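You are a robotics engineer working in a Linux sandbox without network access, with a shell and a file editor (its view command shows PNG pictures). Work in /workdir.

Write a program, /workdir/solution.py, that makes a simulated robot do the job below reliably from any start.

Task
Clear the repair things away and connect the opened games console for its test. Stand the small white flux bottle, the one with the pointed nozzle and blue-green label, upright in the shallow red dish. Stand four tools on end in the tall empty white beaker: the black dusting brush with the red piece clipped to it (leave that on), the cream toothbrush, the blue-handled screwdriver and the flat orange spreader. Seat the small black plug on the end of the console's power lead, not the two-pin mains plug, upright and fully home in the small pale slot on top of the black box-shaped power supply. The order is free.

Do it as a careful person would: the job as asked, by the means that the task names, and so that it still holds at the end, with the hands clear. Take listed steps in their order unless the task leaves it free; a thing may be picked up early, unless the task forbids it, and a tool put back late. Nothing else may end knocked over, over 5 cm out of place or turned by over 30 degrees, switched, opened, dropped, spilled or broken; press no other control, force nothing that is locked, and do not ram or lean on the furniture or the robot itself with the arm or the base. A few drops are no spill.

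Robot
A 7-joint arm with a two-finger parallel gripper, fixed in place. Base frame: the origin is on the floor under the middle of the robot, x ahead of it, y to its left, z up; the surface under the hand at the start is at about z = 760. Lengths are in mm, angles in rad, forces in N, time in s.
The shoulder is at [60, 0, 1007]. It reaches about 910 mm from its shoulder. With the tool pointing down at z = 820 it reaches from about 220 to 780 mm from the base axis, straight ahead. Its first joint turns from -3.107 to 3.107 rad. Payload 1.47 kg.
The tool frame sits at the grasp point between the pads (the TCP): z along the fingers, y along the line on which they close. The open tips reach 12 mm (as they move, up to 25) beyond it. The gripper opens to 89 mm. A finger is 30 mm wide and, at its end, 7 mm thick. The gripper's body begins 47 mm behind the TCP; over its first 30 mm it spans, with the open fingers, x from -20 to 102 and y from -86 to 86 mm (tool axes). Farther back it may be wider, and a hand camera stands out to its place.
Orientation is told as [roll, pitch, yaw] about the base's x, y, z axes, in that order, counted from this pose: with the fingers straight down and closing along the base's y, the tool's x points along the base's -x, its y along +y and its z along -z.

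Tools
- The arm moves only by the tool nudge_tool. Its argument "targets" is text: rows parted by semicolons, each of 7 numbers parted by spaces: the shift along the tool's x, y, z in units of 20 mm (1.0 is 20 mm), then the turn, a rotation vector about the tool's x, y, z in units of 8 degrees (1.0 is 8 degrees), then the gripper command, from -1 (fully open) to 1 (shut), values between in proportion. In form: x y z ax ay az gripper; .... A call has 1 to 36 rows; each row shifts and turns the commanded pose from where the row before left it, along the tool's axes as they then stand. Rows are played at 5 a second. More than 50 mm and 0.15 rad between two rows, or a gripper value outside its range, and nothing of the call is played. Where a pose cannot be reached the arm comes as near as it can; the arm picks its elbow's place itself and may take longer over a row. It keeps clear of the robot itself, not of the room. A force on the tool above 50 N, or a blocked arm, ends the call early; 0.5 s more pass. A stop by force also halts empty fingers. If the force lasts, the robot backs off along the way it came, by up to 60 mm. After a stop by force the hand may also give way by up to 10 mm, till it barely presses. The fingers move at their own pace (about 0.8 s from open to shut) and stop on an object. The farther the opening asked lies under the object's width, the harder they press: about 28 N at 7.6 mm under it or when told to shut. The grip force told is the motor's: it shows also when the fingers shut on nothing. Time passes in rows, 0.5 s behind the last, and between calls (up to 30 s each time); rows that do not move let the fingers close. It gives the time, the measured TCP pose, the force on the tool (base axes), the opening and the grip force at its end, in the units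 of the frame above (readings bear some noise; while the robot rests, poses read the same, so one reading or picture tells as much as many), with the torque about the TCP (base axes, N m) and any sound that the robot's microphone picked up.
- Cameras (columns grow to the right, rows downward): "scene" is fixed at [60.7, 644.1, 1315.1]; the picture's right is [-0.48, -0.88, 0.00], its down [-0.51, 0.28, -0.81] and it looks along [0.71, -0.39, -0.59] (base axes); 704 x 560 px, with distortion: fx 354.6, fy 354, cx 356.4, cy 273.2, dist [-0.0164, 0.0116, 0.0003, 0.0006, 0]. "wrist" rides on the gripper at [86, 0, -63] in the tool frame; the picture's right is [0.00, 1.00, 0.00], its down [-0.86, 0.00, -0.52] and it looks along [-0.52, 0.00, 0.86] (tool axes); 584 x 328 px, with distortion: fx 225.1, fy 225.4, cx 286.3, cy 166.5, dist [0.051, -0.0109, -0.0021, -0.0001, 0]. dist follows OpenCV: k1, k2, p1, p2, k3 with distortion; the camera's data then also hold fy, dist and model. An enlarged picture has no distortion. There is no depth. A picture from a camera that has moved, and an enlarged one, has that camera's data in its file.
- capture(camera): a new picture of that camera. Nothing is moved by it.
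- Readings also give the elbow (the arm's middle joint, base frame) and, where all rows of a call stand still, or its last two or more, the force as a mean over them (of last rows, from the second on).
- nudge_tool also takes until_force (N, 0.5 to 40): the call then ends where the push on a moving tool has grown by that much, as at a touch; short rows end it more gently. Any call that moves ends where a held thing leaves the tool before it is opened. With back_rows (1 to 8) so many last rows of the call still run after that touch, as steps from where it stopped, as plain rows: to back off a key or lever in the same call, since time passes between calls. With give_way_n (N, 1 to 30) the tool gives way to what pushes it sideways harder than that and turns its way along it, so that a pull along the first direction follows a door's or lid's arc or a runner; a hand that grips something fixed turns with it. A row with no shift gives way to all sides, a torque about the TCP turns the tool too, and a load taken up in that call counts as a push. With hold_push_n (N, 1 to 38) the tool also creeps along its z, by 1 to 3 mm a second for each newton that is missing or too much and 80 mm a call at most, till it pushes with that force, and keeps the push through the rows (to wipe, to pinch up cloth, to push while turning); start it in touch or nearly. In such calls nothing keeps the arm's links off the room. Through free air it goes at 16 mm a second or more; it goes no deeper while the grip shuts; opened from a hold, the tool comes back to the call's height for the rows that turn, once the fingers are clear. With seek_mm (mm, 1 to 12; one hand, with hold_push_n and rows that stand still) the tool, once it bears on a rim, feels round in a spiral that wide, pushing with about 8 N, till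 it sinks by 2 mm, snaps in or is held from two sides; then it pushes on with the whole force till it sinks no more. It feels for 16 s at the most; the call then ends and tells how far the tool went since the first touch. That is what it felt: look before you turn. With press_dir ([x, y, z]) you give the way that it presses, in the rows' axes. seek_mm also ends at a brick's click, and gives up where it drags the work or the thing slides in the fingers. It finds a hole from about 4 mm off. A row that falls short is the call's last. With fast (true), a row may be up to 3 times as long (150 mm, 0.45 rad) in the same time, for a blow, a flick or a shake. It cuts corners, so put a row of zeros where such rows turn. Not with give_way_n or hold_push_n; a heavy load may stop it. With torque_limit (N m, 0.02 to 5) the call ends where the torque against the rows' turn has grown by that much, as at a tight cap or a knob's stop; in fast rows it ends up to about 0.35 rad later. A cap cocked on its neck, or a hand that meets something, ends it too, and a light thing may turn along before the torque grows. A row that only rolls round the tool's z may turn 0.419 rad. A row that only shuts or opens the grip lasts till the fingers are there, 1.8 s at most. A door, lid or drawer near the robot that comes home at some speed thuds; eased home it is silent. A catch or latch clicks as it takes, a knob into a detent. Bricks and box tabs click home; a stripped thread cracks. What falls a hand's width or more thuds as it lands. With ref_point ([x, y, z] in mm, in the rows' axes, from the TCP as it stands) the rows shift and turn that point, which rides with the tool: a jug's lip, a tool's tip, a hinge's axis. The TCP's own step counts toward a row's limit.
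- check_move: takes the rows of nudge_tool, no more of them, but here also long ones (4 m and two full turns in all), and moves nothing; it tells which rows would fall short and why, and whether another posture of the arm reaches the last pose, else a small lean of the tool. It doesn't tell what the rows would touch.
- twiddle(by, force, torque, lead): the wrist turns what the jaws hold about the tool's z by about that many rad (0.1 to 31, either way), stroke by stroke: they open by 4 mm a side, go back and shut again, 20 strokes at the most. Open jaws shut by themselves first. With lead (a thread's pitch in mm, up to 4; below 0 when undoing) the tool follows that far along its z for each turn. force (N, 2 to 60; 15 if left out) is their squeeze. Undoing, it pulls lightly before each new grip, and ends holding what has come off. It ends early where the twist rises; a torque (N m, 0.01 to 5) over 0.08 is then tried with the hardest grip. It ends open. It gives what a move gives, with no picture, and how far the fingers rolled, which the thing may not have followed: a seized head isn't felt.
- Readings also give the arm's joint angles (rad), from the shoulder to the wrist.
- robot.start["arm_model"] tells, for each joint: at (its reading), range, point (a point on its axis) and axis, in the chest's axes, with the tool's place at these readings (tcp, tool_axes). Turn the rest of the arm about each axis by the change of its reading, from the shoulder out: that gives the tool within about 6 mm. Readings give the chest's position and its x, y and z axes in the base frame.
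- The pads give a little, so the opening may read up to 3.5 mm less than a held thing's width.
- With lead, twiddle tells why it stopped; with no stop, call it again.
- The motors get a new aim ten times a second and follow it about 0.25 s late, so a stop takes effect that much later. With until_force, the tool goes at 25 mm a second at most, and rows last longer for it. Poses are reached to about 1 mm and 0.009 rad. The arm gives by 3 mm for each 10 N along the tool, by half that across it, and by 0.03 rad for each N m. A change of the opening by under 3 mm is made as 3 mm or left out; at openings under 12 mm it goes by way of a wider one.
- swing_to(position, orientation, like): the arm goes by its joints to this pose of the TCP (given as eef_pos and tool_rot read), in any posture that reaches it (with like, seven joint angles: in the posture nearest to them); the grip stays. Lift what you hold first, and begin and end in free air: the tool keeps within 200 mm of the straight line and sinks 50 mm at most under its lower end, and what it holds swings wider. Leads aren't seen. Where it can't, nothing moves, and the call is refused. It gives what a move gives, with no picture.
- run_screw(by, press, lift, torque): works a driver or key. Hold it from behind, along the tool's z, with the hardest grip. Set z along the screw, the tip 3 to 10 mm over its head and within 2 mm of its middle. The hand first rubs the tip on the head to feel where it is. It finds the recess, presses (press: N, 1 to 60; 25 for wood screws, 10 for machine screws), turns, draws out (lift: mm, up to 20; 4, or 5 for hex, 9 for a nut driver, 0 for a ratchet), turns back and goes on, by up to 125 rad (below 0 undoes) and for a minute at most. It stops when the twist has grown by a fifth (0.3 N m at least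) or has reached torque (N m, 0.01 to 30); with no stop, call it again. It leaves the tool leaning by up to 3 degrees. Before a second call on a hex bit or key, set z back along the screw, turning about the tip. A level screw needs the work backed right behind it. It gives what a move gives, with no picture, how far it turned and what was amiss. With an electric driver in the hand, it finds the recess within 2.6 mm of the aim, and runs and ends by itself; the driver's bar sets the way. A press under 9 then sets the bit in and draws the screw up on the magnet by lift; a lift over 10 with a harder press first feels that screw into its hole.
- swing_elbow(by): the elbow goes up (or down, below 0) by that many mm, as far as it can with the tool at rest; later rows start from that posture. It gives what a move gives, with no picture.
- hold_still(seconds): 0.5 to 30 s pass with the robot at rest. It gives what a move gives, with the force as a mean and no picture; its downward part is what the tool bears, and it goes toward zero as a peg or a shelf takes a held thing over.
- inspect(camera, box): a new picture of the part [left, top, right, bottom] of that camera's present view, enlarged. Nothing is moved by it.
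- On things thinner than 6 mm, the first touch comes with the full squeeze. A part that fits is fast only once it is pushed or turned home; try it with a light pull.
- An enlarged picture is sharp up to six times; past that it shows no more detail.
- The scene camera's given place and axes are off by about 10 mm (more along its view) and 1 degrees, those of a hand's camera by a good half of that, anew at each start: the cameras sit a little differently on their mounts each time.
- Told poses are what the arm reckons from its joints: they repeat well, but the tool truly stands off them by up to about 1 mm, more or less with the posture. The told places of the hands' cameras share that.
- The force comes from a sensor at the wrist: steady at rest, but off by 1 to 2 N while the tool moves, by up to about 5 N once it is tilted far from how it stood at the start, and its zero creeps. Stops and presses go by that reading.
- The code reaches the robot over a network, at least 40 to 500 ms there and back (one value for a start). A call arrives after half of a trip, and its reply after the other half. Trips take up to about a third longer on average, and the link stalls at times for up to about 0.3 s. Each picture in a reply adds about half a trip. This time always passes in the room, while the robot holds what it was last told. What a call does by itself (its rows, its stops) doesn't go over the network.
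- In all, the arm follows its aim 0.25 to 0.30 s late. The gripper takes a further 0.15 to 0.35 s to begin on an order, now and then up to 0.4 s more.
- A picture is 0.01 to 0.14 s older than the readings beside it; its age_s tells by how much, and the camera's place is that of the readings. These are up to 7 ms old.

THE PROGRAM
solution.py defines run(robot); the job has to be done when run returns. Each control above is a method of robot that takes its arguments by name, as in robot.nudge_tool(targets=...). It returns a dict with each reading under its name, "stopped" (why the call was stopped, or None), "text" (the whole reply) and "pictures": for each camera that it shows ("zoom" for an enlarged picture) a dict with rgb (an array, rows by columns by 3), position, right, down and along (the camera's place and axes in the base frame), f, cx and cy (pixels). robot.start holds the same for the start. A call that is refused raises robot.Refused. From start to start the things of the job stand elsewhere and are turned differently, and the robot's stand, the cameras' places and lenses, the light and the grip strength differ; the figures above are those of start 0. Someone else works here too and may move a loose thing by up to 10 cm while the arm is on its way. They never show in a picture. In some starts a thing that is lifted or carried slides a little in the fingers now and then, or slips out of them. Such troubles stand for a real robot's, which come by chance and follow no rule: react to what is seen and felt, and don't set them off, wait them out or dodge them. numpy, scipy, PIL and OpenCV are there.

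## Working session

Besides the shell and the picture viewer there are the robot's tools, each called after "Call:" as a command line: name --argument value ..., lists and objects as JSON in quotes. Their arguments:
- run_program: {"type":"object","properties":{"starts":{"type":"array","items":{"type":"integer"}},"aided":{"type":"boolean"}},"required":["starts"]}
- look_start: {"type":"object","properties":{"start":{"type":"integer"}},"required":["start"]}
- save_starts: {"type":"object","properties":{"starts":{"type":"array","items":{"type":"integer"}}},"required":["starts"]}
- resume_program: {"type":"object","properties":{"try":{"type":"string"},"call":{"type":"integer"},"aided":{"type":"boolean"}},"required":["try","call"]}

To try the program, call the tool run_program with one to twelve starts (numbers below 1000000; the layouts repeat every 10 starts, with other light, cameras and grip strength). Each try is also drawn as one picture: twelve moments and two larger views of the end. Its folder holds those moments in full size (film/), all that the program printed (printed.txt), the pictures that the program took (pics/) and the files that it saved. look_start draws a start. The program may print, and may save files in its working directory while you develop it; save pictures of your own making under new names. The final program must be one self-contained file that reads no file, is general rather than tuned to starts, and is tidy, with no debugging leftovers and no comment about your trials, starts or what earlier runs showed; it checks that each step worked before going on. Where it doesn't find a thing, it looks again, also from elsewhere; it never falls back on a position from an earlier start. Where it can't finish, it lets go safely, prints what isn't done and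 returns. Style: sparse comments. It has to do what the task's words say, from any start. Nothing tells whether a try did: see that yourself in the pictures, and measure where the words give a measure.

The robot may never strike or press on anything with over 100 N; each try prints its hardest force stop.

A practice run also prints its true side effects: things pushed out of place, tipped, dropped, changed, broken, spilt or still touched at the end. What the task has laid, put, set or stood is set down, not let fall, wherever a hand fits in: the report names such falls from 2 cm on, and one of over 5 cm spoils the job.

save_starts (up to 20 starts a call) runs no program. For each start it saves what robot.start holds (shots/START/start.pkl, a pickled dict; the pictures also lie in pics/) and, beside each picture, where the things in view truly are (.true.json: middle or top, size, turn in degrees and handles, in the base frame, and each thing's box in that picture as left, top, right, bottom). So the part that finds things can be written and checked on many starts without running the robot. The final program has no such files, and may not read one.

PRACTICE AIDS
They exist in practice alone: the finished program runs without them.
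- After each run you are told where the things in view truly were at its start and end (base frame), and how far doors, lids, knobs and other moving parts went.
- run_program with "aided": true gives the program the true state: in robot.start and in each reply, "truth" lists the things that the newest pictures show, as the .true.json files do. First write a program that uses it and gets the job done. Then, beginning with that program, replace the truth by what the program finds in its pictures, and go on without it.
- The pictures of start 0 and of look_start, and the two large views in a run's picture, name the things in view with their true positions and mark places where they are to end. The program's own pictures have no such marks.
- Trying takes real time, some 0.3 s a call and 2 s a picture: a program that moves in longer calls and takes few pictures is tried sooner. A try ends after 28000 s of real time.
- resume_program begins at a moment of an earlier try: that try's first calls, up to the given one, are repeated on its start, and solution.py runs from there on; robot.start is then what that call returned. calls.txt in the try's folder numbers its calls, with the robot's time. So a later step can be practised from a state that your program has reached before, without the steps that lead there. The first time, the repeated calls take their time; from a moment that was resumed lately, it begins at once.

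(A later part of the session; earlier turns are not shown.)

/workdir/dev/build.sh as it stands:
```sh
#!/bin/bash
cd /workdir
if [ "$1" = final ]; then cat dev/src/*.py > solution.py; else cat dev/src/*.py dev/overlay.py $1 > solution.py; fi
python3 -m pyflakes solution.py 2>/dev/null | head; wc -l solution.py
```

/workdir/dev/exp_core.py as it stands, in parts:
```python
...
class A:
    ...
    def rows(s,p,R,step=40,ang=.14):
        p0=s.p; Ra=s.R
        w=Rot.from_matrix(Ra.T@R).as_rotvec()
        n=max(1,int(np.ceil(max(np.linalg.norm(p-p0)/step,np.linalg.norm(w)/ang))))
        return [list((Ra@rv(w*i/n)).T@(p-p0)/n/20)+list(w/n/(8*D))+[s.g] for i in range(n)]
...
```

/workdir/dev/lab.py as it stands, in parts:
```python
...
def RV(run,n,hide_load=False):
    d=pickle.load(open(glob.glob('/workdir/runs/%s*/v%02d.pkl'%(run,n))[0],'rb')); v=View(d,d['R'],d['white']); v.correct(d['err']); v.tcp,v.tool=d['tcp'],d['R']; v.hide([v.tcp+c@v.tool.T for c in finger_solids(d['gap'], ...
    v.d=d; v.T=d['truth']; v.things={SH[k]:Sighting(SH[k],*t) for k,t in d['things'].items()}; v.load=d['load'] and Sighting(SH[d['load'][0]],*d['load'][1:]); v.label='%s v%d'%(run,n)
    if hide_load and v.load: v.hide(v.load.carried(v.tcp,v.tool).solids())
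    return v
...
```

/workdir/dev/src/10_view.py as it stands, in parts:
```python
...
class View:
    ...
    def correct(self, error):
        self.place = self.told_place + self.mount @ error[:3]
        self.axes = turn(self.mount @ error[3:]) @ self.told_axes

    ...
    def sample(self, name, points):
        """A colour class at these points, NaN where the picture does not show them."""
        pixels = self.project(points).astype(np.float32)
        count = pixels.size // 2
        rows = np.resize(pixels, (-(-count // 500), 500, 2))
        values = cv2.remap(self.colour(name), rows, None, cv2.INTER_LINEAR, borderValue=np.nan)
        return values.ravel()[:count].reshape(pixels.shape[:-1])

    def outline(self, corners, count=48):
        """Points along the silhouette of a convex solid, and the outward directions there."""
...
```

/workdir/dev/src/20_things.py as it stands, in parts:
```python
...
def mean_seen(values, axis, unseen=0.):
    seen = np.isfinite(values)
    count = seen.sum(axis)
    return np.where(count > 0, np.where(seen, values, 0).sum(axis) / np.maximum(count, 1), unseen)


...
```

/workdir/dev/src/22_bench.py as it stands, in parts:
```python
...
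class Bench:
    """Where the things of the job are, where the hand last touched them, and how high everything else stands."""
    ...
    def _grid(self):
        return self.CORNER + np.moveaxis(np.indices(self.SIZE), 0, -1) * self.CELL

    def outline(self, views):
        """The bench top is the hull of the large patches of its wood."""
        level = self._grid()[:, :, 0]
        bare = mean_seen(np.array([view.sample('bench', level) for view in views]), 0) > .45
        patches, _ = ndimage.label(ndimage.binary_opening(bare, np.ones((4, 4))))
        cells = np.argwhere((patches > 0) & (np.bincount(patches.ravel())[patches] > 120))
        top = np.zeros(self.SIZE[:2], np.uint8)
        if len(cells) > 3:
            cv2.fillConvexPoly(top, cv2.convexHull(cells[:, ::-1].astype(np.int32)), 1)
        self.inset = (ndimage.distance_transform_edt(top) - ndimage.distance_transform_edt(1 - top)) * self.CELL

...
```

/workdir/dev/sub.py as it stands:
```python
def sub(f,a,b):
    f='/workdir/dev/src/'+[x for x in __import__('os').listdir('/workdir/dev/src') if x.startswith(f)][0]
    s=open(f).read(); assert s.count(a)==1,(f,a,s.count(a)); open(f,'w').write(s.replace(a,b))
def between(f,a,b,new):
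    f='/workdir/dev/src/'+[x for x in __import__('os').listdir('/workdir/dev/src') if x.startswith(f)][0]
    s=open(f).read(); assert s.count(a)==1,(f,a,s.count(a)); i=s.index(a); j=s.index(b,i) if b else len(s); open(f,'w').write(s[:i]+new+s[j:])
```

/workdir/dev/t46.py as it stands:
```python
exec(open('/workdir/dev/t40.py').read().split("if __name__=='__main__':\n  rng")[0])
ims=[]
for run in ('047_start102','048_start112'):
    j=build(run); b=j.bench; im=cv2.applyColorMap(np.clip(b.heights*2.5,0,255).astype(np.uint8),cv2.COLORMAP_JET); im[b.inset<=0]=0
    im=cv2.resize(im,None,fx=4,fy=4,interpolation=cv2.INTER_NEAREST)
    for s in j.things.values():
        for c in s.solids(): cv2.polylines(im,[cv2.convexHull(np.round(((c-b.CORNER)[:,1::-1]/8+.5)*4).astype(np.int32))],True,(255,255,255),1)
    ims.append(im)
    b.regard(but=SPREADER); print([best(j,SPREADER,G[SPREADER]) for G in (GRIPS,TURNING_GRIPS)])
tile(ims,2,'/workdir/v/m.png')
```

View /workdir/v/m.png

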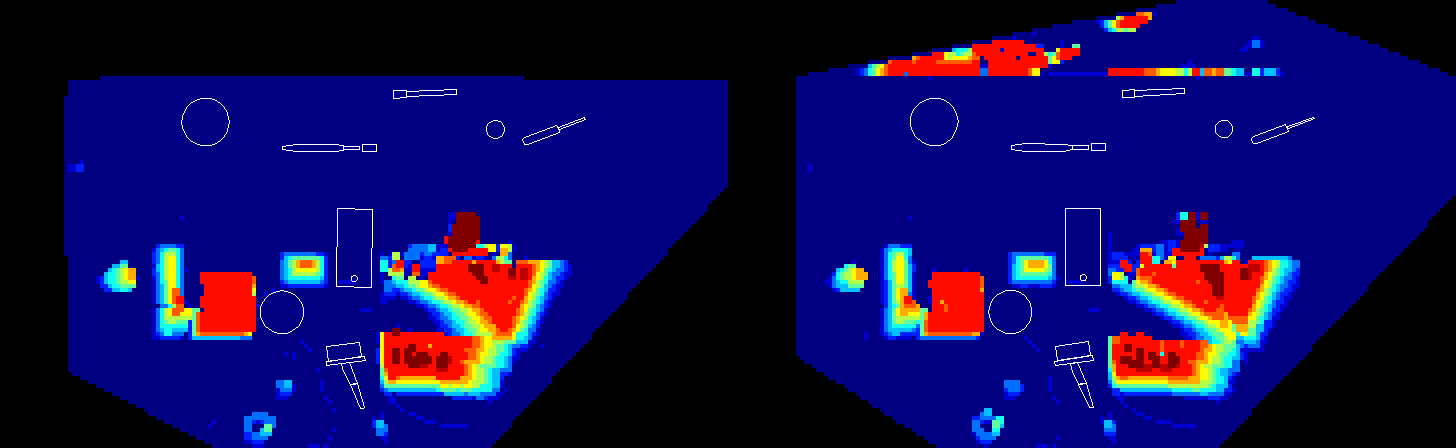

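```bash
cd /workdir; cat > dev/t47.py <<'E'
exec(open('/workdir/dev/lab.py').read())
import re
def surveys(pats):
    for f in sorted(sum([glob.glob('/workdir/runs/%s/log.txt'%p) for p in pats],[])):
        L=open(f).read().split('\n'); run=f.split('/')[3]; k=0
        for i,l in enumerate(L):
            if l.startswith('SURVEY'):
                ns=[]
                for m in L[i+1:]:
                    if m.startswith('    look v'): ns.append(int(m.split('v')[1]))
                    if m.startswith('  find') or m[:1].isupper(): break
                k+=1
                if len(ns)>=4 and k<=3: yield run,ns
def load(run,ns):
    d=pickle.load(open('/workdir/runs/%s/v%02d.pkl'%(run,ns[-1]+1),'rb')) if ns[0]==1 else None
    V=[RV(run+'/../'+run,n) for n in ns]
    if d:
        for v in V: v.correct(d['err'])
    return V
if __name__=='__main__':
    b=Bench(); level=b._grid()[:,:,0]; out=[]
    for run,ns in surveys(sys.argv[2:]):
        try: V=load(run,ns)
        except Exception as e: continue
        out.append((run,ns[0],np.array([v.sample('bench',level) for v in V],np.float16),np.array([v.sample('light',level) for v in V],np.float16)))
    pickle.dump(out,open(sys.argv[1],'wb')); print(len(out))
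E
(python3 dev/t47.py /tmp/s1.pkl '04[348]_*' &) ; python3 dev/t47.py /tmp/s2.pkl '03[2-8]_*' '04[0127]_*' '02[5-9]_*'; sleep 15
cat > dev/t48.py <<'E'
exec(open('/workdir/dev/lab.py').read())
D=pickle.load(open('/tmp/s1.pkl','rb'))+pickle.load(open('/tmp/s2.pkl','rb')); level=Bench()._grid()[:,:,0]; rows=[]
for run,n,B,Lt in D:
    m=mean_seen(B.astype(float),0); lt=mean_seen(Lt.astype(float),0); cnt=np.isfinite(B).sum(0)
    patches,k=ndimage.label(ndimage.binary_opening(m>.45,np.ones((4,4)))); sz=np.bincount(patches.ravel()); big=1+sz[1:].argmax()
    for i in range(1,k+1):
        if sz[i]>120:
            P=level[patches==i]; rows.append((run,n,i==big,sz[i],P[:,0].min(),P[:,0].max(),P[:,1].min(),P[:,1].max(),m[patches==i].mean(),lt[patches==i].mean(),cnt[patches==i].mean()))
print(len(D)); f=lambda r:'%s v%d %s n%d x%d..%d y%d..%d bench %.2f light %.2f views %.1f'%r
print('near edge of biggest',np.unique([r[4] for r in rows if r[2]],return_counts=True))
print('off:',*[f(r) for r in rows if r[4]<200],sep='\n')
on=[r for r in rows if r[4]>=200 and not r[2]]; print(len(on),'least bench',*[f(r) for r in sorted(on,key=lambda r:r[8])[:6]],'lightest',*[f(r) for r in sorted(on,key=lambda r:-r[9])[:6]],sep='\n')
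E
python3 dev/t48.py
```

```text
48
137
185
near edge of biggest (array([216., 224., 272.]), array([  5, 130,  50]))
off:
044_start90 v1 False n159 x120..192 y-500..-364 bench 0.93 light 0.19 views 1.0
044_start90 v1 False n541 x120..416 y-500..-196 bench 0.89 light 0.19 views 1.0
048_start110 v1 False n747 x120..392 y-500..-212 bench 0.91 light 0.15 views 1.0
048_start112 v1 False n186 x120..208 y404..580 bench 0.72 light 0.22 views 1.5
048_start114 v1 False n156 x120..208 y404..524 bench 0.62 light 0.22 views 1.7
310
least bench
027_start50 v21 False n165 x496..616 y108..228 bench 0.81 light -0.06 views 5.3
036_start50 v1 False n187 x480..616 y108..236 bench 0.81 light -0.08 views 5.2
038_start50 v1 False n188 x472..616 y108..236 bench 0.81 light -0.08 views 5.1
042_start76 v2 False n257 x640..760 y204..356 bench 0.82 light 0.11 views 2.9
037_start50 v42 False n160 x488..616 y108..220 bench 0.82 light -0.07 views 5.2
037_start50 v1 False n187 x472..616 y108..236 bench 0.82 light -0.08 views 5.1
lightest
029_start51 v10 False n675 x736..944 y-396..4 bench 0.96 light 0.26 views 1.4
048_start111 v16 False n810 x728..1008 y-308..116 bench 0.93 light 0.25 views 1.7
028_start56 v11 False n328 x880..1008 y380..596 bench 0.93 light 0.24 views 1.6
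025_start51 v14 False n911 x728..1008 y-388..108 bench 0.95 light 0.23 views 1.6
032_start56 v11 False n328 x880..1008 y380..596 bench 0.94 light 0.23 views 1.6
027_start51 v11 False n1239 x640..976 y-388..108 bench 0.96 light 0.22 views 1.9
```

```bash
cd /workdir; python3 - <<'E'
exec(open('/workdir/dev/sub.py').read())
sub('22','''"""The bench top is the hull of the large patches of its wood."""''','''"""The bench top is the hull of the large patches of its wood. A side patch by the robot's stand is floor."""''')
sub('22','''        cells = np.argwhere((patches > 0) & (np.bincount(patches.ravel())[patches] > 120))
''','''        sizes = np.bincount(patches.ravel())[patches] * (patches > 0)
        floor = np.isin(patches, patches[0]) & (sizes < sizes.max())
        cells = np.argwhere((sizes > 120) & ~floor)
''')
E
cat > dev/t49.py <<'E'
exec(open('/workdir/dev/lab.py').read())
D=pickle.load(open('/tmp/s1.pkl','rb'))+pickle.load(open('/tmp/s2.pkl','rb')); b=Bench(); level=b._grid()[:,:,0]; res={}
class F:
    def __init__(s,m): s.m=m.astype(float)
    def sample(s,*a): return s.m
for run,n,B,Lt in D:
    b.outline([F(m) for m in B]); P=level[b.inset>0]; res.setdefault(int(run.split('start')[1])%10,[]).append((P[:,0].min(),P[:,0].max(),P[:,1].min(),P[:,1].max(),len(P)))
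for k in sorted(res): a=np.array(res[k]); print(k,len(a),a.min(0),a.max(0))
E
python3 dev/t49.py; python3 dev/t46.py; dev/build.sh
```

```text
0 30 [  272.  1008.  -316.   948. 12109.] [  272.  1008.  -308.   948. 12754.]
1 18 [  224.  1008.  -500.   948. 14466.] [  224.  1008.  -500.   948. 14877.]
2 20 [  272.  1008.  -372.   948. 12795.] [  272.  1008.  -364.   948. 13277.]
3 19 [  216.  1008.  -316.   948. 13279.] [  224.  1008.  -316.   948. 13741.]
4 18 [  224.  1008.  -316.   948. 13431.] [  224.  1008.  -316.   948. 13767.]
5 19 [  216.  1008.  -268.   948. 12916.] [  224.  1008.  -268.   948. 13197.]
6 16 [  216.  1008.  -268.   948. 12536.] [  224.  1008.  -268.   948. 13160.]
7 17 [  224.  1008.  -372.   948. 13746.] [  224.  1008.  -364.   948. 14273.]
8 12 [  224.  1008.  -324.   948. 13453.] [  224.  1008.  -316.   948. 13704.]
9 16 [  216.  1008.  -372.   948. 13804.] [  224.  1008.  -364.   948. 14193.]
[np.float64(0.5123077521852732), np.float64(0.19354072637082131)]
[np.float64(1.2264146446766606), np.float64(0.12789386007638825)]
1681 solution.py
```

Call:
run_program --starts '[112,120,121,122,123,124,125,126,127,128,129]'

```text
start 112: the program ran to its end; ended at 649 s after 374 calls; force stops 0; side effects: none; picture: runs/049_start112/film.png
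truly, at the start (base frame, mm): flux bottle middle [373.0, 487.0, 803.0], turned -122.0 degrees; screw dish top [740.0, 60.0, 764.0], turned -90.0 degrees; dusting brush middle [868.0, 191.0, 769.0], turned -81.0 degrees; water beaker middle [358.0, -92.0, 825.0], turned -53.0 degrees; toothbrush middle [410.0, 156.0, 767.0], turned -90.0 degrees; torx screwdriver middle [373.0, 607.0, 767.0], turned 110.0 degrees; paste spreader middle [301.0, 347.0, 764.0], turned -87.0 degrees; console lead plug middle [738.0, 227.0, 771.0], turned -89.0 degrees; console power supply middle [610.0, 205.0, 784.0], turned 180.0 degrees
truly, at the end (base frame, mm): flux bottle middle [739.0, 60.0, 807.0], turned -115.0 degrees; screw dish top [740.0, 60.0, 764.0], turned -90.0 degrees; dusting brush middle [353.0, -85.0, 827.0], turned 39.0 degrees; water beaker middle [362.0, -89.0, 825.0], turned -47.0 degrees; toothbrush middle [380.0, -119.0, 856.0], turned 112.0 degrees; torx screwdriver middle [363.0, -80.0, 819.0], turned 169.0 degrees; console lead plug middle [670.0, 214.0, 818.0], turned -94.0 degrees; console power supply middle [610.0, 205.0, 784.0], turned -180.0 degrees; flux bottle nozzle cap middle [739.0, 60.0, 861.0], turned -115.0 degrees; soldering station power key middle [690.0, -22.0, 846.0], slid to -0.0 (shut 0.0, open 2.0); temperature dial middle [732.0, -74.0, 853.0], turned to -120.0 degrees (shut -120.0, open 120.0); soldering station middle [720.0, -50.0, 802.0], turned -90.0 degrees; practice board middle [655.0, 105.0, 770.0], turned -90.0 degrees; screw dish middle [740.0, 60.0, 770.0], turned -90.0 degrees; 12 V key middle [570.0, 208.0, 810.0], slid to -0.0 (shut 0.0, open 2.0); soldering iron lead middle [580.0, -56.0, 769.0]
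truly, parts that move: resistor box lid turns from 0 (shut) to 105 (open) degrees: -0 at the start, -0 to -0 on the way, -0 at the end; near box latch turns from 0 (shut) to 90 (open) degrees: -0 at the start, -0 to -0 on the way, -0 at the end; 12 V key slides from 0 (shut) to 2 (open) mm: -0 at the start, -0 to -0 on the way, -0 at the end; cooling fan rotor turns from 0 (shut) to 360 (open) degrees: -0 at the start, -0.2 to 0.1 on the way, -0.2 at the end; soldering station power key slides from 0 (shut) to 2 (open) mm: -0 at the start, -0 to -0 on the way, -0 at the end; temperature dial turns from -120 (shut) to 120 (open) degrees: -120 at the start, -120 to -120 on the way, -120 at the end; brass wool slides from 0 (shut) to 12 (open) mm: -0 at the start, -0 to -0 on the way, -0 at the end
Trouble: the spreader slipped out of the fingers.
Trouble: the plug does not go home.
Trouble: the toothbrush slipped out of the fingers.
All done.

start 120: the program ran to its end; ended at 388 s after 214 calls; force stops 0; side effects: none; picture: runs/049_start120/film.png
truly, at the start (base frame, mm): flux bottle middle [560.0, 663.0, 803.0], turned -145.0 degrees; screw dish top [740.0, 110.0, 764.0], turned -90.0 degrees; dusting brush middle [868.0, 241.0, 769.0], turned -81.0 degrees; water beaker middle [460.0, 138.0, 825.0], turned -8.0 degrees; toothbrush middle [349.0, 53.0, 767.0], turned -104.0 degrees; torx screwdriver middle [400.0, 538.0, 767.0], turned -45.0 degrees; paste spreader middle [378.0, 388.0, 764.0], turned -8.0 degrees; console lead plug middle [738.0, 277.0, 771.0], turned -89.0 degrees; console power supply middle [610.0, 255.0, 784.0], turned 180.0 degrees; alcohol bottle cap middle [574.0, 472.0, 924.0], turned -88.0 degrees
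truly, at the end (base frame, mm): flux bottle middle [738.0, 113.0, 807.0], turned 124.0 degrees; screw dish top [740.0, 110.0, 764.0], turned -90.0 degrees; dusting brush middle [465.0, 139.0, 826.0], turned -124.0 degrees; water beaker middle [461.0, 138.0, 825.0], turned -7.0 degrees; toothbrush middle [478.0, 109.0, 856.0], turned -50.0 degrees; torx screwdriver middle [447.0, 153.0, 827.0], turned -4.0 degrees; console lead plug middle [671.0, 263.0, 818.0], turned -94.0 degrees; console power supply middle [610.0, 255.0, 784.0], turned -180.0 degrees; flux bottle nozzle cap middle [738.0, 113.0, 861.0], turned 124.0 degrees; soldering station power key middle [690.0, 28.0, 846.0], slid to -0.0 (shut 0.0, open 2.0); temperature dial middle [732.0, -24.0, 853.0], turned to -120.0 degrees (shut -120.0, open 120.0); soldering station middle [720.0, 0.0, 802.0], turned -90.0 degrees; screw dish middle [740.0, 110.0, 770.0], turned -90.0 degrees; practice board middle [655.0, 155.0, 770.0], turned -90.0 degrees; soldering iron lead middle [580.0, -6.0, 769.0]; soldering iron middle [707.0, -115.0, 800.0], turned 0.0 degrees
truly, parts that move: 12 V key slides from 0 (shut) to 2 (open) mm: -0 at the start, -0 to -0 on the way, -0 at the end; resistor box lid turns from 0 (shut) to 105 (open) degrees: -0 at the start, -0 to -0 on the way, -0 at the end; cooling fan rotor turns from 0 (shut) to 360 (open) degrees: -0 at the start, -0.1 to -0 on the way, -0.1 at the end; soldering station power key slides from 0 (shut) to 2 (open) mm: -0 at the start, -0 to -0 on the way, -0 at the end; temperature dial turns from -120 (shut) to 120 (open) degrees: -120 at the start, -120 to -120 on the way, -120 at the end; brass wool slides from 0 (shut) to 12 (open) mm: -0 at the start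, -0 to -0 on the way, -0 at the end; near box latch turns from 0 (shut) to 90 (open) degrees: -0 at the start, -0 to -0 on the way, -0 at the end
All done.

start 121: the program ran to its end; ended at 351 s after 196 calls; force stops 0; side effects: none; picture: runs/049_start121/film.png
truly, at the start (base frame, mm): flux bottle middle [543.0, 535.0, 803.0], turned -104.0 degrees; screw dish top [690.0, -90.0, 764.0], turned -90.0 degrees; dusting brush middle [818.0, 41.0, 769.0], turned -81.0 degrees; water beaker middle [402.0, -281.0, 825.0], turned 127.0 degrees; toothbrush middle [318.0, 20.0, 767.0], turned 154.0 degrees; torx screwdriver middle [447.0, 290.0, 767.0], turned -109.0 degrees; paste spreader middle [394.0, -136.0, 764.0], turned 18.0 degrees; console lead plug middle [688.0, 77.0, 771.0], turned -89.0 degrees; console power supply middle [560.0, 55.0, 784.0], turned 180.0 degrees; alcohol bottle cap middle [524.0, 272.0, 924.0], turned -89.0 degrees; 12 V key middle [520.0, 58.0, 810.0], slid to -0.0 (shut 0.0, open 2.0); isopropyl alcohol bottle middle [524.0, 272.0, 844.0], turned -89.0 degrees; console front cover middle [580.0, 251.0, 785.0], turned -90.0 degrees
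truly, at the end (base frame, mm): flux bottle middle [688.0, -88.0, 807.0], turned -179.0 degrees; screw dish top [690.0, -90.0, 764.0], turned -90.0 degrees; dusting brush middle [394.0, -294.0, 828.0], turned 140.0 degrees; water beaker middle [402.0, -281.0, 825.0], turned 127.0 degrees; toothbrush middle [434.0, -264.0, 856.0], turned -141.0 degrees; console lead plug middle [621.0, 63.0, 818.0], turned -94.0 degrees; console power supply middle [560.0, 55.0, 784.0], turned 180.0 degrees; flux bottle nozzle cap middle [688.0, -88.0, 861.0], turned -179.0 degrees; soldering station power key middle [640.0, -172.0, 846.0], slid to -0.0 (shut 0.0, open 2.0); temperature dial middle [682.0, -224.0, 853.0], turned to -120.0 degrees (shut -120.0, open 120.0); soldering station middle [670.0, -200.0, 802.0], turned -90.0 degrees; screw dish middle [690.0, -90.0, 770.0], turned -90.0 degrees; practice board middle [605.0, -45.0, 770.0], turned -90.0 degrees; 12 V key middle [520.0, 58.0, 810.0], slid to -0.0 (shut 0.0, open 2.0); soldering iron lead middle [530.0, -206.0, 769.0]; soldering iron middle [657.0, -315.0, 800.0], turned 0.0 degrees
truly, parts that move: 12 V key slides from 0 (shut) to 2 (open) mm: -0 at the start, -0 to -0 on the way, -0 at the end; near box latch turns from 0 (shut) to 90 (open) degrees: -0 at the start, -0 to -0 on the way, -0 at the end; resistor box lid turns from 0 (shut) to 105 (open) degrees: -0 at the start, -0 to -0 on the way, -0 at the end; cooling fan rotor turns from 0 (shut) to 360 (open) degrees: -0 at the start, -0.2 to -0 on the way, -0.2 at the end; soldering station power key slides from 0 (shut) to 2 (open) mm: -0 at the start, -0 to -0 on the way, -0 at the end; temperature dial turns from -120 (shut) to 120 (open) degrees: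 -120 at the start, -120 to -120 on the way, -120 at the end; brass wool slides from 0 (shut) to 12 (open) mm: -0 at the start, -0 to -0 on the way, -0 at the end
All done.

start 122: the program ran to its end; ended at 468 s after 223 calls; force stops 0; side effects: none; picture: runs/049_start122/film.png
truly, at the start (base frame, mm): flux bottle middle [373.0, 487.0, 803.0], turned -122.0 degrees; screw dish top [740.0, 60.0, 764.0], turned -90.0 degrees; dusting brush middle [868.0, 191.0, 769.0], turned -81.0 degrees; water beaker middle [358.0, -92.0, 825.0], turned -53.0 degrees; toothbrush middle [410.0, 155.0, 767.0], turned -90.0 degrees; torx screwdriver middle [373.0, 607.0, 767.0], turned 110.0 degrees; paste spreader middle [301.0, 346.0, 764.0], turned -87.0 degrees; console lead plug middle [738.0, 227.0, 771.0], turned -89.0 degrees; console power supply middle [610.0, 205.0, 784.0], turned 180.0 degrees
truly, at the end (base frame, mm): flux bottle middle [739.0, 61.0, 807.0], turned -122.0 degrees; screw dish top [740.0, 60.0, 764.0], turned -90.0 degrees; dusting brush middle [361.0, -85.0, 827.0], turned -28.0 degrees; water beaker middle [358.0, -92.0, 825.0], turned -53.0 degrees; toothbrush middle [393.0, -81.0, 857.0], turned -175.0 degrees; console lead plug middle [671.0, 213.0, 818.0], turned -95.0 degrees; console power supply middle [610.0, 205.0, 784.0], turned -180.0 degrees; flux bottle nozzle cap middle [739.0, 61.0, 861.0], turned -122.0 degrees; soldering station power key middle [690.0, -22.0, 846.0], slid to -0.0 (shut 0.0, open 2.0); temperature dial middle [732.0, -74.0, 853.0], turned to -120.0 degrees (shut -120.0, open 120.0); soldering station middle [720.0, -50.0, 802.0], turned -90.0 degrees; practice board middle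 [655.0, 105.0, 770.0], turned -90.0 degrees; screw dish middle [740.0, 60.0, 770.0], turned -90.0 degrees; 12 V key middle [570.0, 208.0, 810.0], slid to -0.0 (shut 0.0, open 2.0); case screw middle [841.0, 78.0, 763.0], turned -85.0 degrees; power brick cord middle [742.0, 265.0, 797.0]
truly, parts that move: soldering station power key slides from 0 (shut) to 2 (open) mm: -0 at the start, -0 to -0 on the way, -0 at the end; temperature dial turns from -120 (shut) to 120 (open) degrees: -120 at the start, -120 to -120 on the way, -120 at the end; brass wool slides from 0 (shut) to 12 (open) mm: -0 at the start, -0 to -0 on the way, -0 at the end; 12 V key slides from 0 (shut) to 2 (open) mm: -0 at the start, -0 to -0 on the way, -0 at the end; cooling fan rotor turns from 0 (shut) to 360 (open) degrees: -0 at the start, -0.1 to -0 on the way, -0.1 at the end; resistor box lid turns from 0 (shut) to 105 (open) degrees: -0 at the start, -0 to -0 on the way, -0 at the end; near box latch turns from 0 (shut) to 90 (open) degrees: -0 at the start, -0 to -0 on the way, -0 at the end
All done.

start 123: the program ran to its end; ended at 336 s after 199 calls; force stops 0; side effects: none; picture: runs/049_start123/film.png
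truly, at the start (base frame, mm): flux bottle middle [442.0, 741.0, 803.0], turned -156.0 degrees; screw dish top [690.0, 110.0, 764.0], turned -90.0 degrees; dusting brush middle [818.0, 241.0, 769.0], turned -81.0 degrees; water beaker middle [364.0, -119.0, 825.0], turned -103.0 degrees; toothbrush middle [366.0, 493.0, 767.0], turned 37.0 degrees; torx screwdriver middle [406.0, 348.0, 767.0], turned -75.0 degrees; paste spreader middle [289.0, 133.0, 764.0], turned -111.0 degrees; console lead plug middle [688.0, 277.0, 771.0], turned -89.0 degrees; console power supply middle [560.0, 255.0, 784.0], turned 180.0 degrees; alcohol bottle cap middle [524.0, 472.0, 924.0], turned -89.0 degrees; 12 V key middle [520.0, 258.0, 810.0], slid to -0.0 (shut 0.0, open 2.0); isopropyl alcohol bottle middle [524.0, 472.0, 844.0], turned -89.0 degrees; soldering station power key middle [640.0, 28.0, 846.0], slid to -0.0 (shut 0.0, open 2.0); practice board middle [605.0, 155.0, 770.0], turned -90.0 degrees; console front cover middle [580.0, 451.0, 785.0], turned -90.0 degrees; cooling fan rotor middle [675.0, 413.0, 813.0], turned to -0.0 degrees (shut 0.0, open 360.0)
truly, at the end (base frame, mm): flux bottle middle [689.0, 112.0, 807.0], turned 113.0 degrees; screw dish top [690.0, 110.0, 764.0], turned -90.0 degrees; dusting brush middle [371.0, -130.0, 827.0], turned 178.0 degrees; water beaker middle [366.0, -120.0, 825.0], turned -103.0 degrees; toothbrush middle [376.0, -89.0, 854.0], turned -133.0 degrees; console lead plug middle [621.0, 263.0, 818.0], turned -95.0 degrees; console power supply middle [560.0, 255.0, 784.0], turned -180.0 degrees; flux bottle nozzle cap middle [689.0, 112.0, 861.0], turned 113.0 degrees; soldering station power key middle [640.0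, 28.0, 846.0], slid to -0.0 (shut 0.0, open 2.0); temperature dial middle [682.0, -24.0, 853.0], turned to -120.0 degrees (shut -120.0, open 120.0); soldering station middle [670.0, 0.0, 802.0], turned -90.0 degrees; screw dish middle [690.0, 110.0, 770.0], turned -90.0 degrees; practice board middle [605.0, 155.0, 770.0], turned -90.0 degrees; soldering iron middle [657.0, -115.0, 800.0], turned 0.0 degrees; soldering iron lead middle [530.0, -6.0, 769.0]; soldering iron stand middle [650.0, -115.0, 783.0], turned -90.0 degrees
truly, parts that move: 12 V key slides from 0 (shut) to 2 (open) mm: -0 at the start, -0 to -0 on the way, -0 at the end; soldering station power key slides from 0 (shut) to 2 (open) mm: -0 at the start, -0 to -0 on the way, -0 at the end; cooling fan rotor turns from 0 (shut) to 360 (open) degrees: -0 at the start, -0 to -0 on the way, -0 at the end; resistor box lid turns from 0 (shut) to 105 (open) degrees: -0 at the start, -0 to -0 on the way, -0 at the end; temperature dial turns from -120 (shut) to 120 (open) degrees: -120 at the start, -120 to -120 on the way, -120 at the end; brass wool slides from 0 (shut) to 12 (open) mm: -0 at the start, -0 to -0 on the way, -0 at the end; near box latch turns from 0 (shut) to 90 (open) degrees: -0 at the start, -0 to -0 on the way, -0 at the end
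All done.

start 124: the program ran to its end; ended at 423 s after 228 calls; force stops 0; side effects: none; picture: runs/049_start124/film.png
truly, at the start (base frame, mm): flux bottle middle [505.0, 557.0, 803.0], turned 111.0 degrees; screw dish top [690.0, 110.0, 764.0], turned -90.0 degrees; dusting brush middle [818.0, 241.0, 769.0], turned -81.0 degrees; water beaker middle [371.0, 43.0, 825.0], turned 10.0 degrees; toothbrush middle [309.0, 340.0, 767.0], turned 162.0 degrees; torx screwdriver middle [420.0, 539.0, 767.0], turned -53.0 degrees; paste spreader middle [257.0, 131.0, 764.0], turned 79.0 degrees; console lead plug middle [688.0, 277.0, 771.0], turned -89.0 degrees; console power supply middle [560.0, 255.0, 784.0], turned 180.0 degrees; soldering station power key middle [640.0, 28.0, 846.0], slid to -0.0 (shut 0.0, open 2.0); soldering iron lead middle [530.0, -6.0, 769.0]; temperature dial middle [682.0, -24.0, 853.0], turned to -120.0 degrees (shut -120.0, open 120.0); soldering iron middle [657.0, -115.0, 800.0], turned 0.0 degrees
truly, at the end (base frame, mm): flux bottle middle [688.0, 112.0, 807.0], turned 68.0 degrees; screw dish top [690.0, 110.0, 764.0], turned -90.0 degrees; dusting brush middle [368.0, 47.0, 826.0], turned -80.0 degrees; water beaker middle [371.0, 43.0, 825.0], turned 10.0 degrees; toothbrush middle [380.0, 78.0, 857.0], turned -75.0 degrees; torx screwdriver middle [367.0, 35.0, 819.0], turned 160.0 degrees; console lead plug middle [621.0, 263.0, 818.0], turned -94.0 degrees; console power supply middle [560.0, 255.0, 784.0], turned -180.0 degrees; flux bottle nozzle cap middle [688.0, 112.0, 861.0], turned 68.0 degrees; soldering station power key middle [640.0, 28.0, 846.0], slid to -0.0 (shut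 0.0, open 2.0); temperature dial middle [682.0, -24.0, 853.0], turned to -120.0 degrees (shut -120.0, open 120.0); soldering station middle [670.0, 0.0, 802.0], turned -90.0 degrees; screw dish middle [690.0, 110.0, 770.0], turned -90.0 degrees; practice board middle [605.0, 155.0, 770.0], turned -90.0 degrees; soldering iron middle [657.0, -115.0, 800.0], turned 0.0 degrees; soldering iron lead middle [530.0, -6.0, 769.0]
truly, parts that move: soldering station power key slides from 0 (shut) to 2 (open) mm: -0 at the start, -0 to -0 on the way, -0 at the end; temperature dial turns from -120 (shut) to 120 (open) degrees: -120 at the start, -120 to -120 on the way, -120 at the end; brass wool slides from 0 (shut) to 12 (open) mm: -0 at the start, -0 to -0 on the way, -0 at the end; 12 V key slides from 0 (shut) to 2 (open) mm: -0 at the start, -0 to -0 on the way, -0 at the end; cooling fan rotor turns from 0 (shut) to 360 (open) degrees: -0 at the start, -0.1 to -0 on the way, -0.1 at the end; resistor box lid turns from 0 (shut) to 105 (open) degrees: -0 at the start, -0 to -0 on the way, -0 at the end; near box latch turns from 0 (shut) to 90 (open) degrees: -0 at the start, -0 to -0 on the way, -0 at the end
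All done.

start 125: the program ran to its end; ended at 452 s after 241 calls; force stops 0; side effects: none; picture: runs/049_start125/film.png
truly, at the start (base frame, mm): flux bottle middle [425.0, 401.0, 803.0], turned 120.0 degrees; screw dish top [690.0, 160.0, 764.0], turned -90.0 degrees; dusting brush middle [818.0, 291.0, 769.0], turned -81.0 degrees; water beaker middle [329.0, -84.0, 825.0], turned 106.0 degrees; toothbrush middle [313.0, 612.0, 767.0], turned 141.0 degrees; torx screwdriver middle [381.0, 760.0, 767.0], turned 145.0 degrees; paste spreader middle [298.0, 420.0, 764.0], turned -122.0 degrees; console lead plug middle [688.0, 327.0, 771.0], turned -89.0 degrees; console power supply middle [560.0, 305.0, 784.0], turned 180.0 degrees; flux bottle nozzle cap middle [425.0, 401.0, 857.0], turned 120.0 degrees; alcohol bottle cap middle [524.0, 522.0, 924.0], turned -88.0 degrees
truly, at the end (base frame, mm): flux bottle middle [688.0, 160.0, 807.0], turned 141.0 degrees; screw dish top [690.0, 160.0, 764.0], turned -90.0 degrees; dusting brush middle [328.0, -86.0, 829.0], turned -164.0 degrees; water beaker middle [329.0, -84.0, 825.0], turned 106.0 degrees; toothbrush middle [329.0, -120.0, 857.0], turned 92.0 degrees; torx screwdriver middle [344.0, -63.0, 829.0], turned -103.0 degrees; console lead plug middle [621.0, 313.0, 818.0], turned -95.0 degrees; console power supply middle [560.0, 305.0, 784.0], turned -180.0 degrees; flux bottle nozzle cap middle [688.0, 160.0, 861.0], turned 141.0 degrees; soldering station power key middle [640.0, 78.0, 846.0], slid to -0.0 (shut 0.0, open 2.0); temperature dial middle [682.0, 26.0, 853.0], turned to -120.0 degrees (shut -120.0, open 120.0); soldering station middle [670.0,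 50.0, 802.0], turned -90.0 degrees; practice board middle [605.0, 205.0, 770.0], turned -90.0 degrees; screw dish middle [690.0, 160.0, 770.0], turned -90.0 degrees; 12 V key middle [520.0, 308.0, 810.0], slid to -0.0 (shut 0.0, open 2.0); soldering iron lead middle [530.0, 44.0, 769.0]
truly, parts that move: 12 V key slides from 0 (shut) to 2 (open) mm: -0 at the start, -0 to -0 on the way, -0 at the end; resistor box lid turns from 0 (shut) to 105 (open) degrees: -0 at the start, -0 to -0 on the way, -0 at the end; cooling fan rotor turns from 0 (shut) to 360 (open) degrees: -0 at the start, -0 to 0.2 on the way, 0.2 at the end; soldering station power key slides from 0 (shut) to 2 (open) mm: -0 at the start, -0 to -0 on the way, -0 at the end; temperature dial turns from -120 (shut) to 120 (open) degrees: -120 at the start, -120 to -120 on the way, -120 at the end; fume extractor key slides from 0 (shut) to 2 (open) mm: -0 at the start, -0 to -0 on the way, -0 at the end; brass wool slides from 0 (shut) to 12 (open) mm: -0 at the start, -0 to -0 on the way, -0 at the end; near box latch turns from 0 (shut) to 90 (open) degrees: -0 at the start, -0 to -0 on the way, -0 at the end
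Trouble: the screwdriver slipped out of the fingers.
All done.

start 126: the program ran to its end; ended at 328 s after 201 calls; force stops 0; side effects: none; picture: runs/049_start126/film.png
truly, at the start (base frame, mm): flux bottle middle [375.0, 545.0, 803.0], turned 111.0 degrees; screw dish top [690.0, 160.0, 764.0], turned -90.0 degrees; dusting brush middle [818.0, 291.0, 769.0], turned -81.0 degrees; water beaker middle [390.0, -61.0, 825.0], turned 47.0 degrees; toothbrush middle [285.0, 356.0, 767.0], turned 155.0 degrees; torx screwdriver middle [335.0, 715.0, 767.0], turned 142.0 degrees; paste spreader middle [411.0, 202.0, 764.0], turned 79.0 degrees; console lead plug middle [688.0, 327.0, 771.0], turned -89.0 degrees; console power supply middle [560.0, 305.0, 784.0], turned 180.0 degrees
truly, at the end (base frame, mm): flux bottle middle [689.0, 161.0, 807.0], turned 80.0 degrees; screw dish top [690.0, 160.0, 764.0], turned -90.0 degrees; dusting brush middle [395.0, -60.0, 826.0], turned -110.0 degrees; water beaker middle [390.0, -61.0, 825.0], turned 47.0 degrees; toothbrush middle [426.0, -61.0, 856.0], turned -159.0 degrees; torx screwdriver middle [365.0, -71.0, 829.0], turned 13.0 degrees; paste spreader middle [393.0, -86.0, 826.0], turned 102.0 degrees; console lead plug middle [621.0, 313.0, 818.0], turned -95.0 degrees; console power supply middle [560.0, 305.0, 784.0], turned -180.0 degrees; flux bottle nozzle cap middle [689.0, 161.0, 861.0], turned 80.0 degrees; soldering station power key middle [640.0, 78.0, 846.0], slid to -0.0 (shut 0.0, open 2.0); temperature dial middle [682.0, 26.0, 853.0], turned to -120.0 degrees (shut -120.0, open 120.0); soldering station middle [670.0, 50.0, 802.0], turned -90.0 degrees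; screw dish middle [690.0, 160.0, 770.0], turned -90.0 degrees; practice board middle [605.0, 205.0, 770.0], turned -90.0 degrees; soldering iron lead middle [530.0, 44.0, 769.0]
truly, parts that move: brass wool slides from 0 (shut) to 12 (open) mm: -0 at the start, -0 to -0 on the way, -0 at the end; temperature dial turns from -120 (shut) to 120 (open) degrees: -120 at the start, -120 to -120 on the way, -120 at the end; soldering station power key slides from 0 (shut) to 2 (open) mm: -0 at the start, -0 to -0 on the way, -0 at the end; fume extractor key slides from 0 (shut) to 2 (open) mm: -0 at the start, -0 to -0 on the way, -0 at the end; 12 V key slides from 0 (shut) to 2 (open) mm: -0 at the start, -0 to -0 on the way, -0 at the end; cooling fan rotor turns from 0 (shut) to 360 (open) degrees: -0 at the start, -0.1 to -0 on the way, -0.1 at the end; resistor box lid turns from 0 (shut) to 105 (open) degrees: -0 at the start, -0 to -0 on the way, -0 at the end; near box latch turns from 0 (shut) to 90 (open) degrees: -0 at the start, -0 to -0 on the way, -0 at the end
All done.

start 127: the program ran to its end; ended at 431 s after 225 calls; force stops 0; side effects: none; picture: runs/049_start127/film.png
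truly, at the start (base frame, mm): flux bottle middle [420.0, 344.0, 803.0], turned -152.0 degrees; screw dish top [690.0, 60.0, 764.0], turned -90.0 degrees; dusting brush middle [818.0, 191.0, 769.0], turned -81.0 degrees; water beaker middle [394.0, -167.0, 825.0], turned 83.0 degrees; toothbrush middle [339.0, 367.0, 767.0], turned 105.0 degrees; torx screwdriver middle [368.0, 595.0, 767.0], turned -123.0 degrees; paste spreader middle [400.0, 184.0, 764.0], turned -92.0 degrees; console lead plug middle [688.0, 227.0, 771.0], turned -89.0 degrees; console power supply middle [560.0, 205.0, 784.0], turned 180.0 degrees; 12 V key middle [520.0, 208.0, 810.0], slid to -0.0 (shut 0.0, open 2.0); flux bottle nozzle cap middle [420.0, 344.0, 857.0], turned -152.0 degrees; alcohol bottle cap middle [524.0, 422.0, 924.0], turned -89.0 degrees; soldering station power key middle [640.0, -22.0, 846.0], slid to -0.0 (shut 0.0, open 2.0); soldering iron lead middle [530.0, -56.0, 769.0]; practice board middle [605.0, 105.0, 770.0], turned -90.0 degrees
truly, at the end (base frame, mm): flux bottle middle [690.0, 61.0, 807.0], turned 178.0 degrees; screw dish top [690.0, 60.0, 764.0], turned -90.0 degrees; dusting brush middle [397.0, -162.0, 827.0], turned -44.0 degrees; water beaker middle [394.0, -167.0, 825.0], turned 83.0 degrees; toothbrush middle [411.0, -136.0, 856.0], turned -100.0 degrees; torx screwdriver middle [374.0, -175.0, 828.0], turned 58.0 degrees; console lead plug middle [621.0, 213.0, 818.0], turned -94.0 degrees; console power supply middle [560.0, 205.0, 784.0], turned 180.0 degrees; flux bottle nozzle cap middle [690.0, 61.0, 861.0], turned 178.0 degrees; soldering station power key middle [640.0, -22.0, 846.0], slid to -0.0 (shut 0.0, open 2.0); temperature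 dial middle [682.0, -74.0, 853.0], turned to -120.0 degrees (shut -120.0, open 120.0); soldering station middle [670.0, -50.0, 802.0], turned -90.0 degrees; screw dish middle [690.0, 60.0, 770.0], turned -90.0 degrees; practice board middle [605.0, 105.0, 770.0], turned -90.0 degrees; case screw middle [778.0, 93.0, 763.0], turned -100.0 degrees; soldering iron middle [657.0, -165.0, 800.0], turned 0.0 degrees
truly, parts that move: 12 V key slides from 0 (shut) to 2 (open) mm: -0 at the start, -0 to -0 on the way, -0 at the end; soldering station power key slides from 0 (shut) to 2 (open) mm: -0 at the start, -0 to -0 on the way, -0 at the end; resistor box lid turns from 0 (shut) to 105 (open) degrees: -0 at the start, -0 to -0 on the way, -0 at the end; cooling fan rotor turns from 0 (shut) to 360 (open) degrees: -0 at the start, -0.1 to -0 on the way, -0.1 at the end; temperature dial turns from -120 (shut) to 120 (open) degrees: -120 at the start, -120 to -120 on the way, -120 at the end; brass wool slides from 0 (shut) to 12 (open) mm: -0 at the start, -0 to -0 on the way, -0 at the end
All done.

start 128: the program ran to its end; ended at 360 s after 216 calls; force stops 0; side effects: none; picture: runs/049_start128/film.png
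truly, at the start (base frame, mm): flux bottle middle [394.0, 472.0, 803.0], turned -59.0 degrees; screw dish top [690.0, 110.0, 764.0], turned -90.0 degrees; dusting brush middle [818.0, 241.0, 769.0], turned -81.0 degrees; water beaker middle [298.0, -4.0, 825.0], turned -169.0 degrees; toothbrush middle [286.0, 418.0, 767.0], turned 110.0 degrees; torx screwdriver middle [443.0, 699.0, 767.0], turned 49.0 degrees; paste spreader middle [331.0, 239.0, 764.0], turned -146.0 degrees; console lead plug middle [688.0, 277.0, 771.0], turned -89.0 degrees; console power supply middle [560.0, 255.0, 784.0], turned 180.0 degrees; soldering iron lead middle [530.0, -6.0, 769.0]; soldering station power key middle [640.0, 28.0, 846.0], slid to -0.0 (shut 0.0, open 2.0); temperature dial middle [682.0, -24.0, 853.0], turned to -120.0 degrees (shut -120.0, open 120.0); soldering iron middle [657.0, -115.0, 800.0], turned 0.0 degrees; soldering station middle [670.0, 0.0, 802.0], turned -90.0 degrees; brass wool middle [620.0, -210.0, 782.0], slid to -0.0 (shut 0.0, open 12.0); soldering iron stand middle [650.0, -115.0, 783.0], turned -90.0 degrees
truly, at the end (base frame, mm): flux bottle middle [690.0, 111.0, 807.0], turned -105.0 degrees; screw dish top [690.0, 110.0, 764.0], turned -90.0 degrees; dusting brush middle [302.0, -5.0, 830.0], turned -29.0 degrees; water beaker middle [298.0, -4.0, 825.0], turned -169.0 degrees; toothbrush middle [314.0, 30.0, 856.0], turned -88.0 degrees; torx screwdriver middle [286.0, -28.0, 829.0], turned 72.0 degrees; console lead plug middle [621.0, 264.0, 818.0], turned -95.0 degrees; console power supply middle [560.0, 255.0, 784.0], turned -180.0 degrees; flux bottle nozzle cap middle [690.0, 111.0, 861.0], turned -105.0 degrees;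 soldering station power key middle [640.0, 28.0, 846.0], slid to -0.0 (shut 0.0, open 2.0); temperature dial middle [682.0, -24.0, 853.0], turned to -120.0 degrees (shut -120.0, open 120.0); soldering station middle [670.0, 0.0, 802.0], turned -90.0 degrees; screw dish middle [690.0, 110.0, 770.0], turned -90.0 degrees; practice board middle [605.0, 155.0, 770.0], turned -90.0 degrees; soldering iron middle [657.0, -115.0, 800.0], turned 0.0 degrees; soldering iron lead middle [530.0, -6.0, 769.0]
truly, parts that move: soldering station power key slides from 0 (shut) to 2 (open) mm: -0 at the start, -0 to -0 on the way, -0 at the end; temperature dial turns from -120 (shut) to 120 (open) degrees: -120 at the start, -120 to -120 on the way, -120 at the end; brass wool slides from 0 (shut) to 12 (open) mm: -0 at the start, -0 to -0 on the way, -0 at the end; fume extractor key slides from 0 (shut) to 2 (open) mm: -0 at the start, -0 to -0 on the way, -0 at the end; 12 V key slides from 0 (shut) to 2 (open) mm: -0 at the start, -0 to -0 on the way, -0 at the end; cooling fan rotor turns from 0 (shut) to 360 (open) degrees: -0 at the start, -0 to -0 on the way, 0 at the end; resistor box lid turns from 0 (shut) to 105 (open) degrees: -0 at the start, -0 to -0 on the way, -0 at the end; near box latch turns from 0 (shut) to 90 (open) degrees: -0 at the start, -0 to -0 on the way, -0 at the end
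All done.

start 129: the program ran to its end; ended at 395 s after 230 calls; force stops 0; side effects: none; picture: runs/049_start129/film.png
truly, at the start (base frame, mm): flux bottle middle [357.0, 640.0, 803.0], turned 113.0 degrees; screw dish top [690.0, 60.0, 764.0], turned -90.0 degrees; dusting brush middle [818.0, 191.0, 769.0], turned -81.0 degrees; water beaker middle [354.0, -125.0, 825.0], turned -86.0 degrees; toothbrush middle [268.0, 211.0, 767.0], turned -122.0 degrees; torx screwdriver middle [419.0, 496.0, 767.0], turned 132.0 degrees; paste spreader middle [308.0, 372.0, 764.0], turned 79.0 degrees; console lead plug middle [688.0, 227.0, 771.0], turned -89.0 degrees; console power supply middle [560.0, 205.0, 784.0], turned 180.0 degrees; alcohol bottle cap middle [524.0, 422.0, 924.0], turned -89.0 degrees; 12 V key middle [520.0, 208.0, 810.0], slid to -0.0 (shut 0.0, open 2.0); isopropyl alcohol bottle middle [524.0, 422.0, 844.0], turned -89.0 degrees; practice board middle [605.0, 105.0, 770.0], turned -90.0 degrees; soldering station power key middle [640.0, -22.0, 846.0], slid to -0.0 (shut 0.0, open 2.0); console front cover middle [580.0, 401.0, 785.0], turned -90.0 degrees; cooling fan rotor middle [675.0, 363.0, 813.0], turned to -0.0 degrees (shut 0.0, open 360.0)
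truly, at the end (base frame, mm): flux bottle middle [688.0, 61.0, 807.0], turned 40.0 degrees; screw dish top [690.0, 60.0, 764.0], turned -90.0 degrees; dusting brush middle [357.0, -121.0, 827.0], turned -148.0 degrees; water beaker middle [354.0, -125.0, 825.0], turned -86.0 degrees; toothbrush middle [383.0, -151.0, 858.0], turned 118.0 degrees; paste spreader middle [366.0, -146.0, 827.0], turned 118.0 degrees; console lead plug middle [621.0, 214.0, 818.0], turned -94.0 degrees; console power supply middle [560.0, 206.0, 784.0], turned -179.0 degrees; flux bottle nozzle cap middle [688.0, 61.0, 861.0], turned 40.0 degrees; soldering station power key middle [640.0, -22.0, 846.0], slid to -0.0 (shut 0.0, open 2.0); temperature dial middle [682.0, -74.0, 853.0], turned to -120.0 degrees (shut -120.0, open 120.0); practice board middle [605.0, 105.0, 770.0], turned -90.0 degrees; soldering station middle [670.0, -50.0, 802.0], turned -90.0 degrees; screw dish middle [690.0, 60.0, 770.0], turned -90.0 degrees; 12 V key middle [520.0, 208.0, 810.0], slid to -0.0 (shut 0.0, open 2.0); power brick cord middle [694.0, 265.0, 791.0]
truly, parts that move: 12 V key slides from 0 (shut) to 2 (open) mm: -0 at the start, -0 to -0 on the way, -0 at the end; soldering station power key slides from 0 (shut) to 2 (open) mm: -0 at the start, -0 to -0 on the way, -0 at the end; cooling fan rotor turns from 0 (shut) to 360 (open) degrees: -0 at the start, -0.2 to -0 on the way, -0.2 at the end; resistor box lid turns from 0 (shut) to 105 (open) degrees: -0 at the start, -0 to -0 on the way, -0 at the end; near box latch turns from 0 (shut) to 90 (open) degrees: -0 at the start, -0 to -0 on the way, -0 at the end; temperature dial turns from -120 (shut) to 120 (open) degrees: -120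 at the start, -120 to -120 on the way, -120 at the end; brass wool slides from 0 (shut) to 12 (open) mm: -0 at the start, -0 to -0 on the way, -0 at the end
All done.
```

```bash
cd /workdir && cat dev/build.sh && wc -l dev/src/*.py && ls && ls dev
```

```text
#!/bin/bash
cd /workdir
if [ "$1" = final ]; then cat dev/src/*.py > solution.py; else cat dev/src/*.py dev/overlay.py $1 > solution.py; fi
python3 -m pyflakes solution.py 2>/dev/null | head; wc -l solution.py
   79 dev/src/00_base.py
  179 dev/src/10_view.py
  268 dev/src/20_things.py
   96 dev/src/22_bench.py
  302 dev/src/24_arm.py
  151 dev/src/28_plans.py
  489 dev/src/30_job.py
 1564 total
dev
pics
runs
shots
solution.py
start0
v
build.sh
ends.py
exp_core.py
far_90.pkl
far_95.pkl
kin.py
lab.py
lay90.pkl
lay91.pkl
lay92.pkl
lay93.pkl
lay94.pkl
lay95.pkl
lay96.pkl
lay97.pkl
lay98.pkl
lay99.pkl
lg.sh
lib0.py
mont.py
overlay.py
p1.py
p2.py
p3.py
p4.py
rec.sh
rect.py
resid.py
rl.sh
show.py
solution_023.py
solution_039.py
src
src_018b
src_020
src_023
src_027
src_039
src_044
sub.py
sum.sh
t1.py
t10.py
t11.py
t12.py
t13.py
t14.py
t15.py
t16.py
t17.py
t18.py
t19.py
t2.py
t20.py
t21.py
t22.py
t23.py
t24.py
t25.py
t26.py
t27.py
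t28.py
t29.py
t3.py
t30.py
t31.py
t32.py
t33.py
t34.py
t35.py
t36.py
t37.py
t38.py
t39.py
t4.py
t40.py
t41.py
t42.py
t43.py
t44.py
t45.py
t46.py
t47.py
t48.py
t49.py
t5.py
t6.py
t7.py
t8.py
t8b.py
t9.py
tab.py
tb.py
x_b62.py
x_beaker.py
x_collect.py
x_data.py
x_drop.py
x_reach.py
x_resume.py
```

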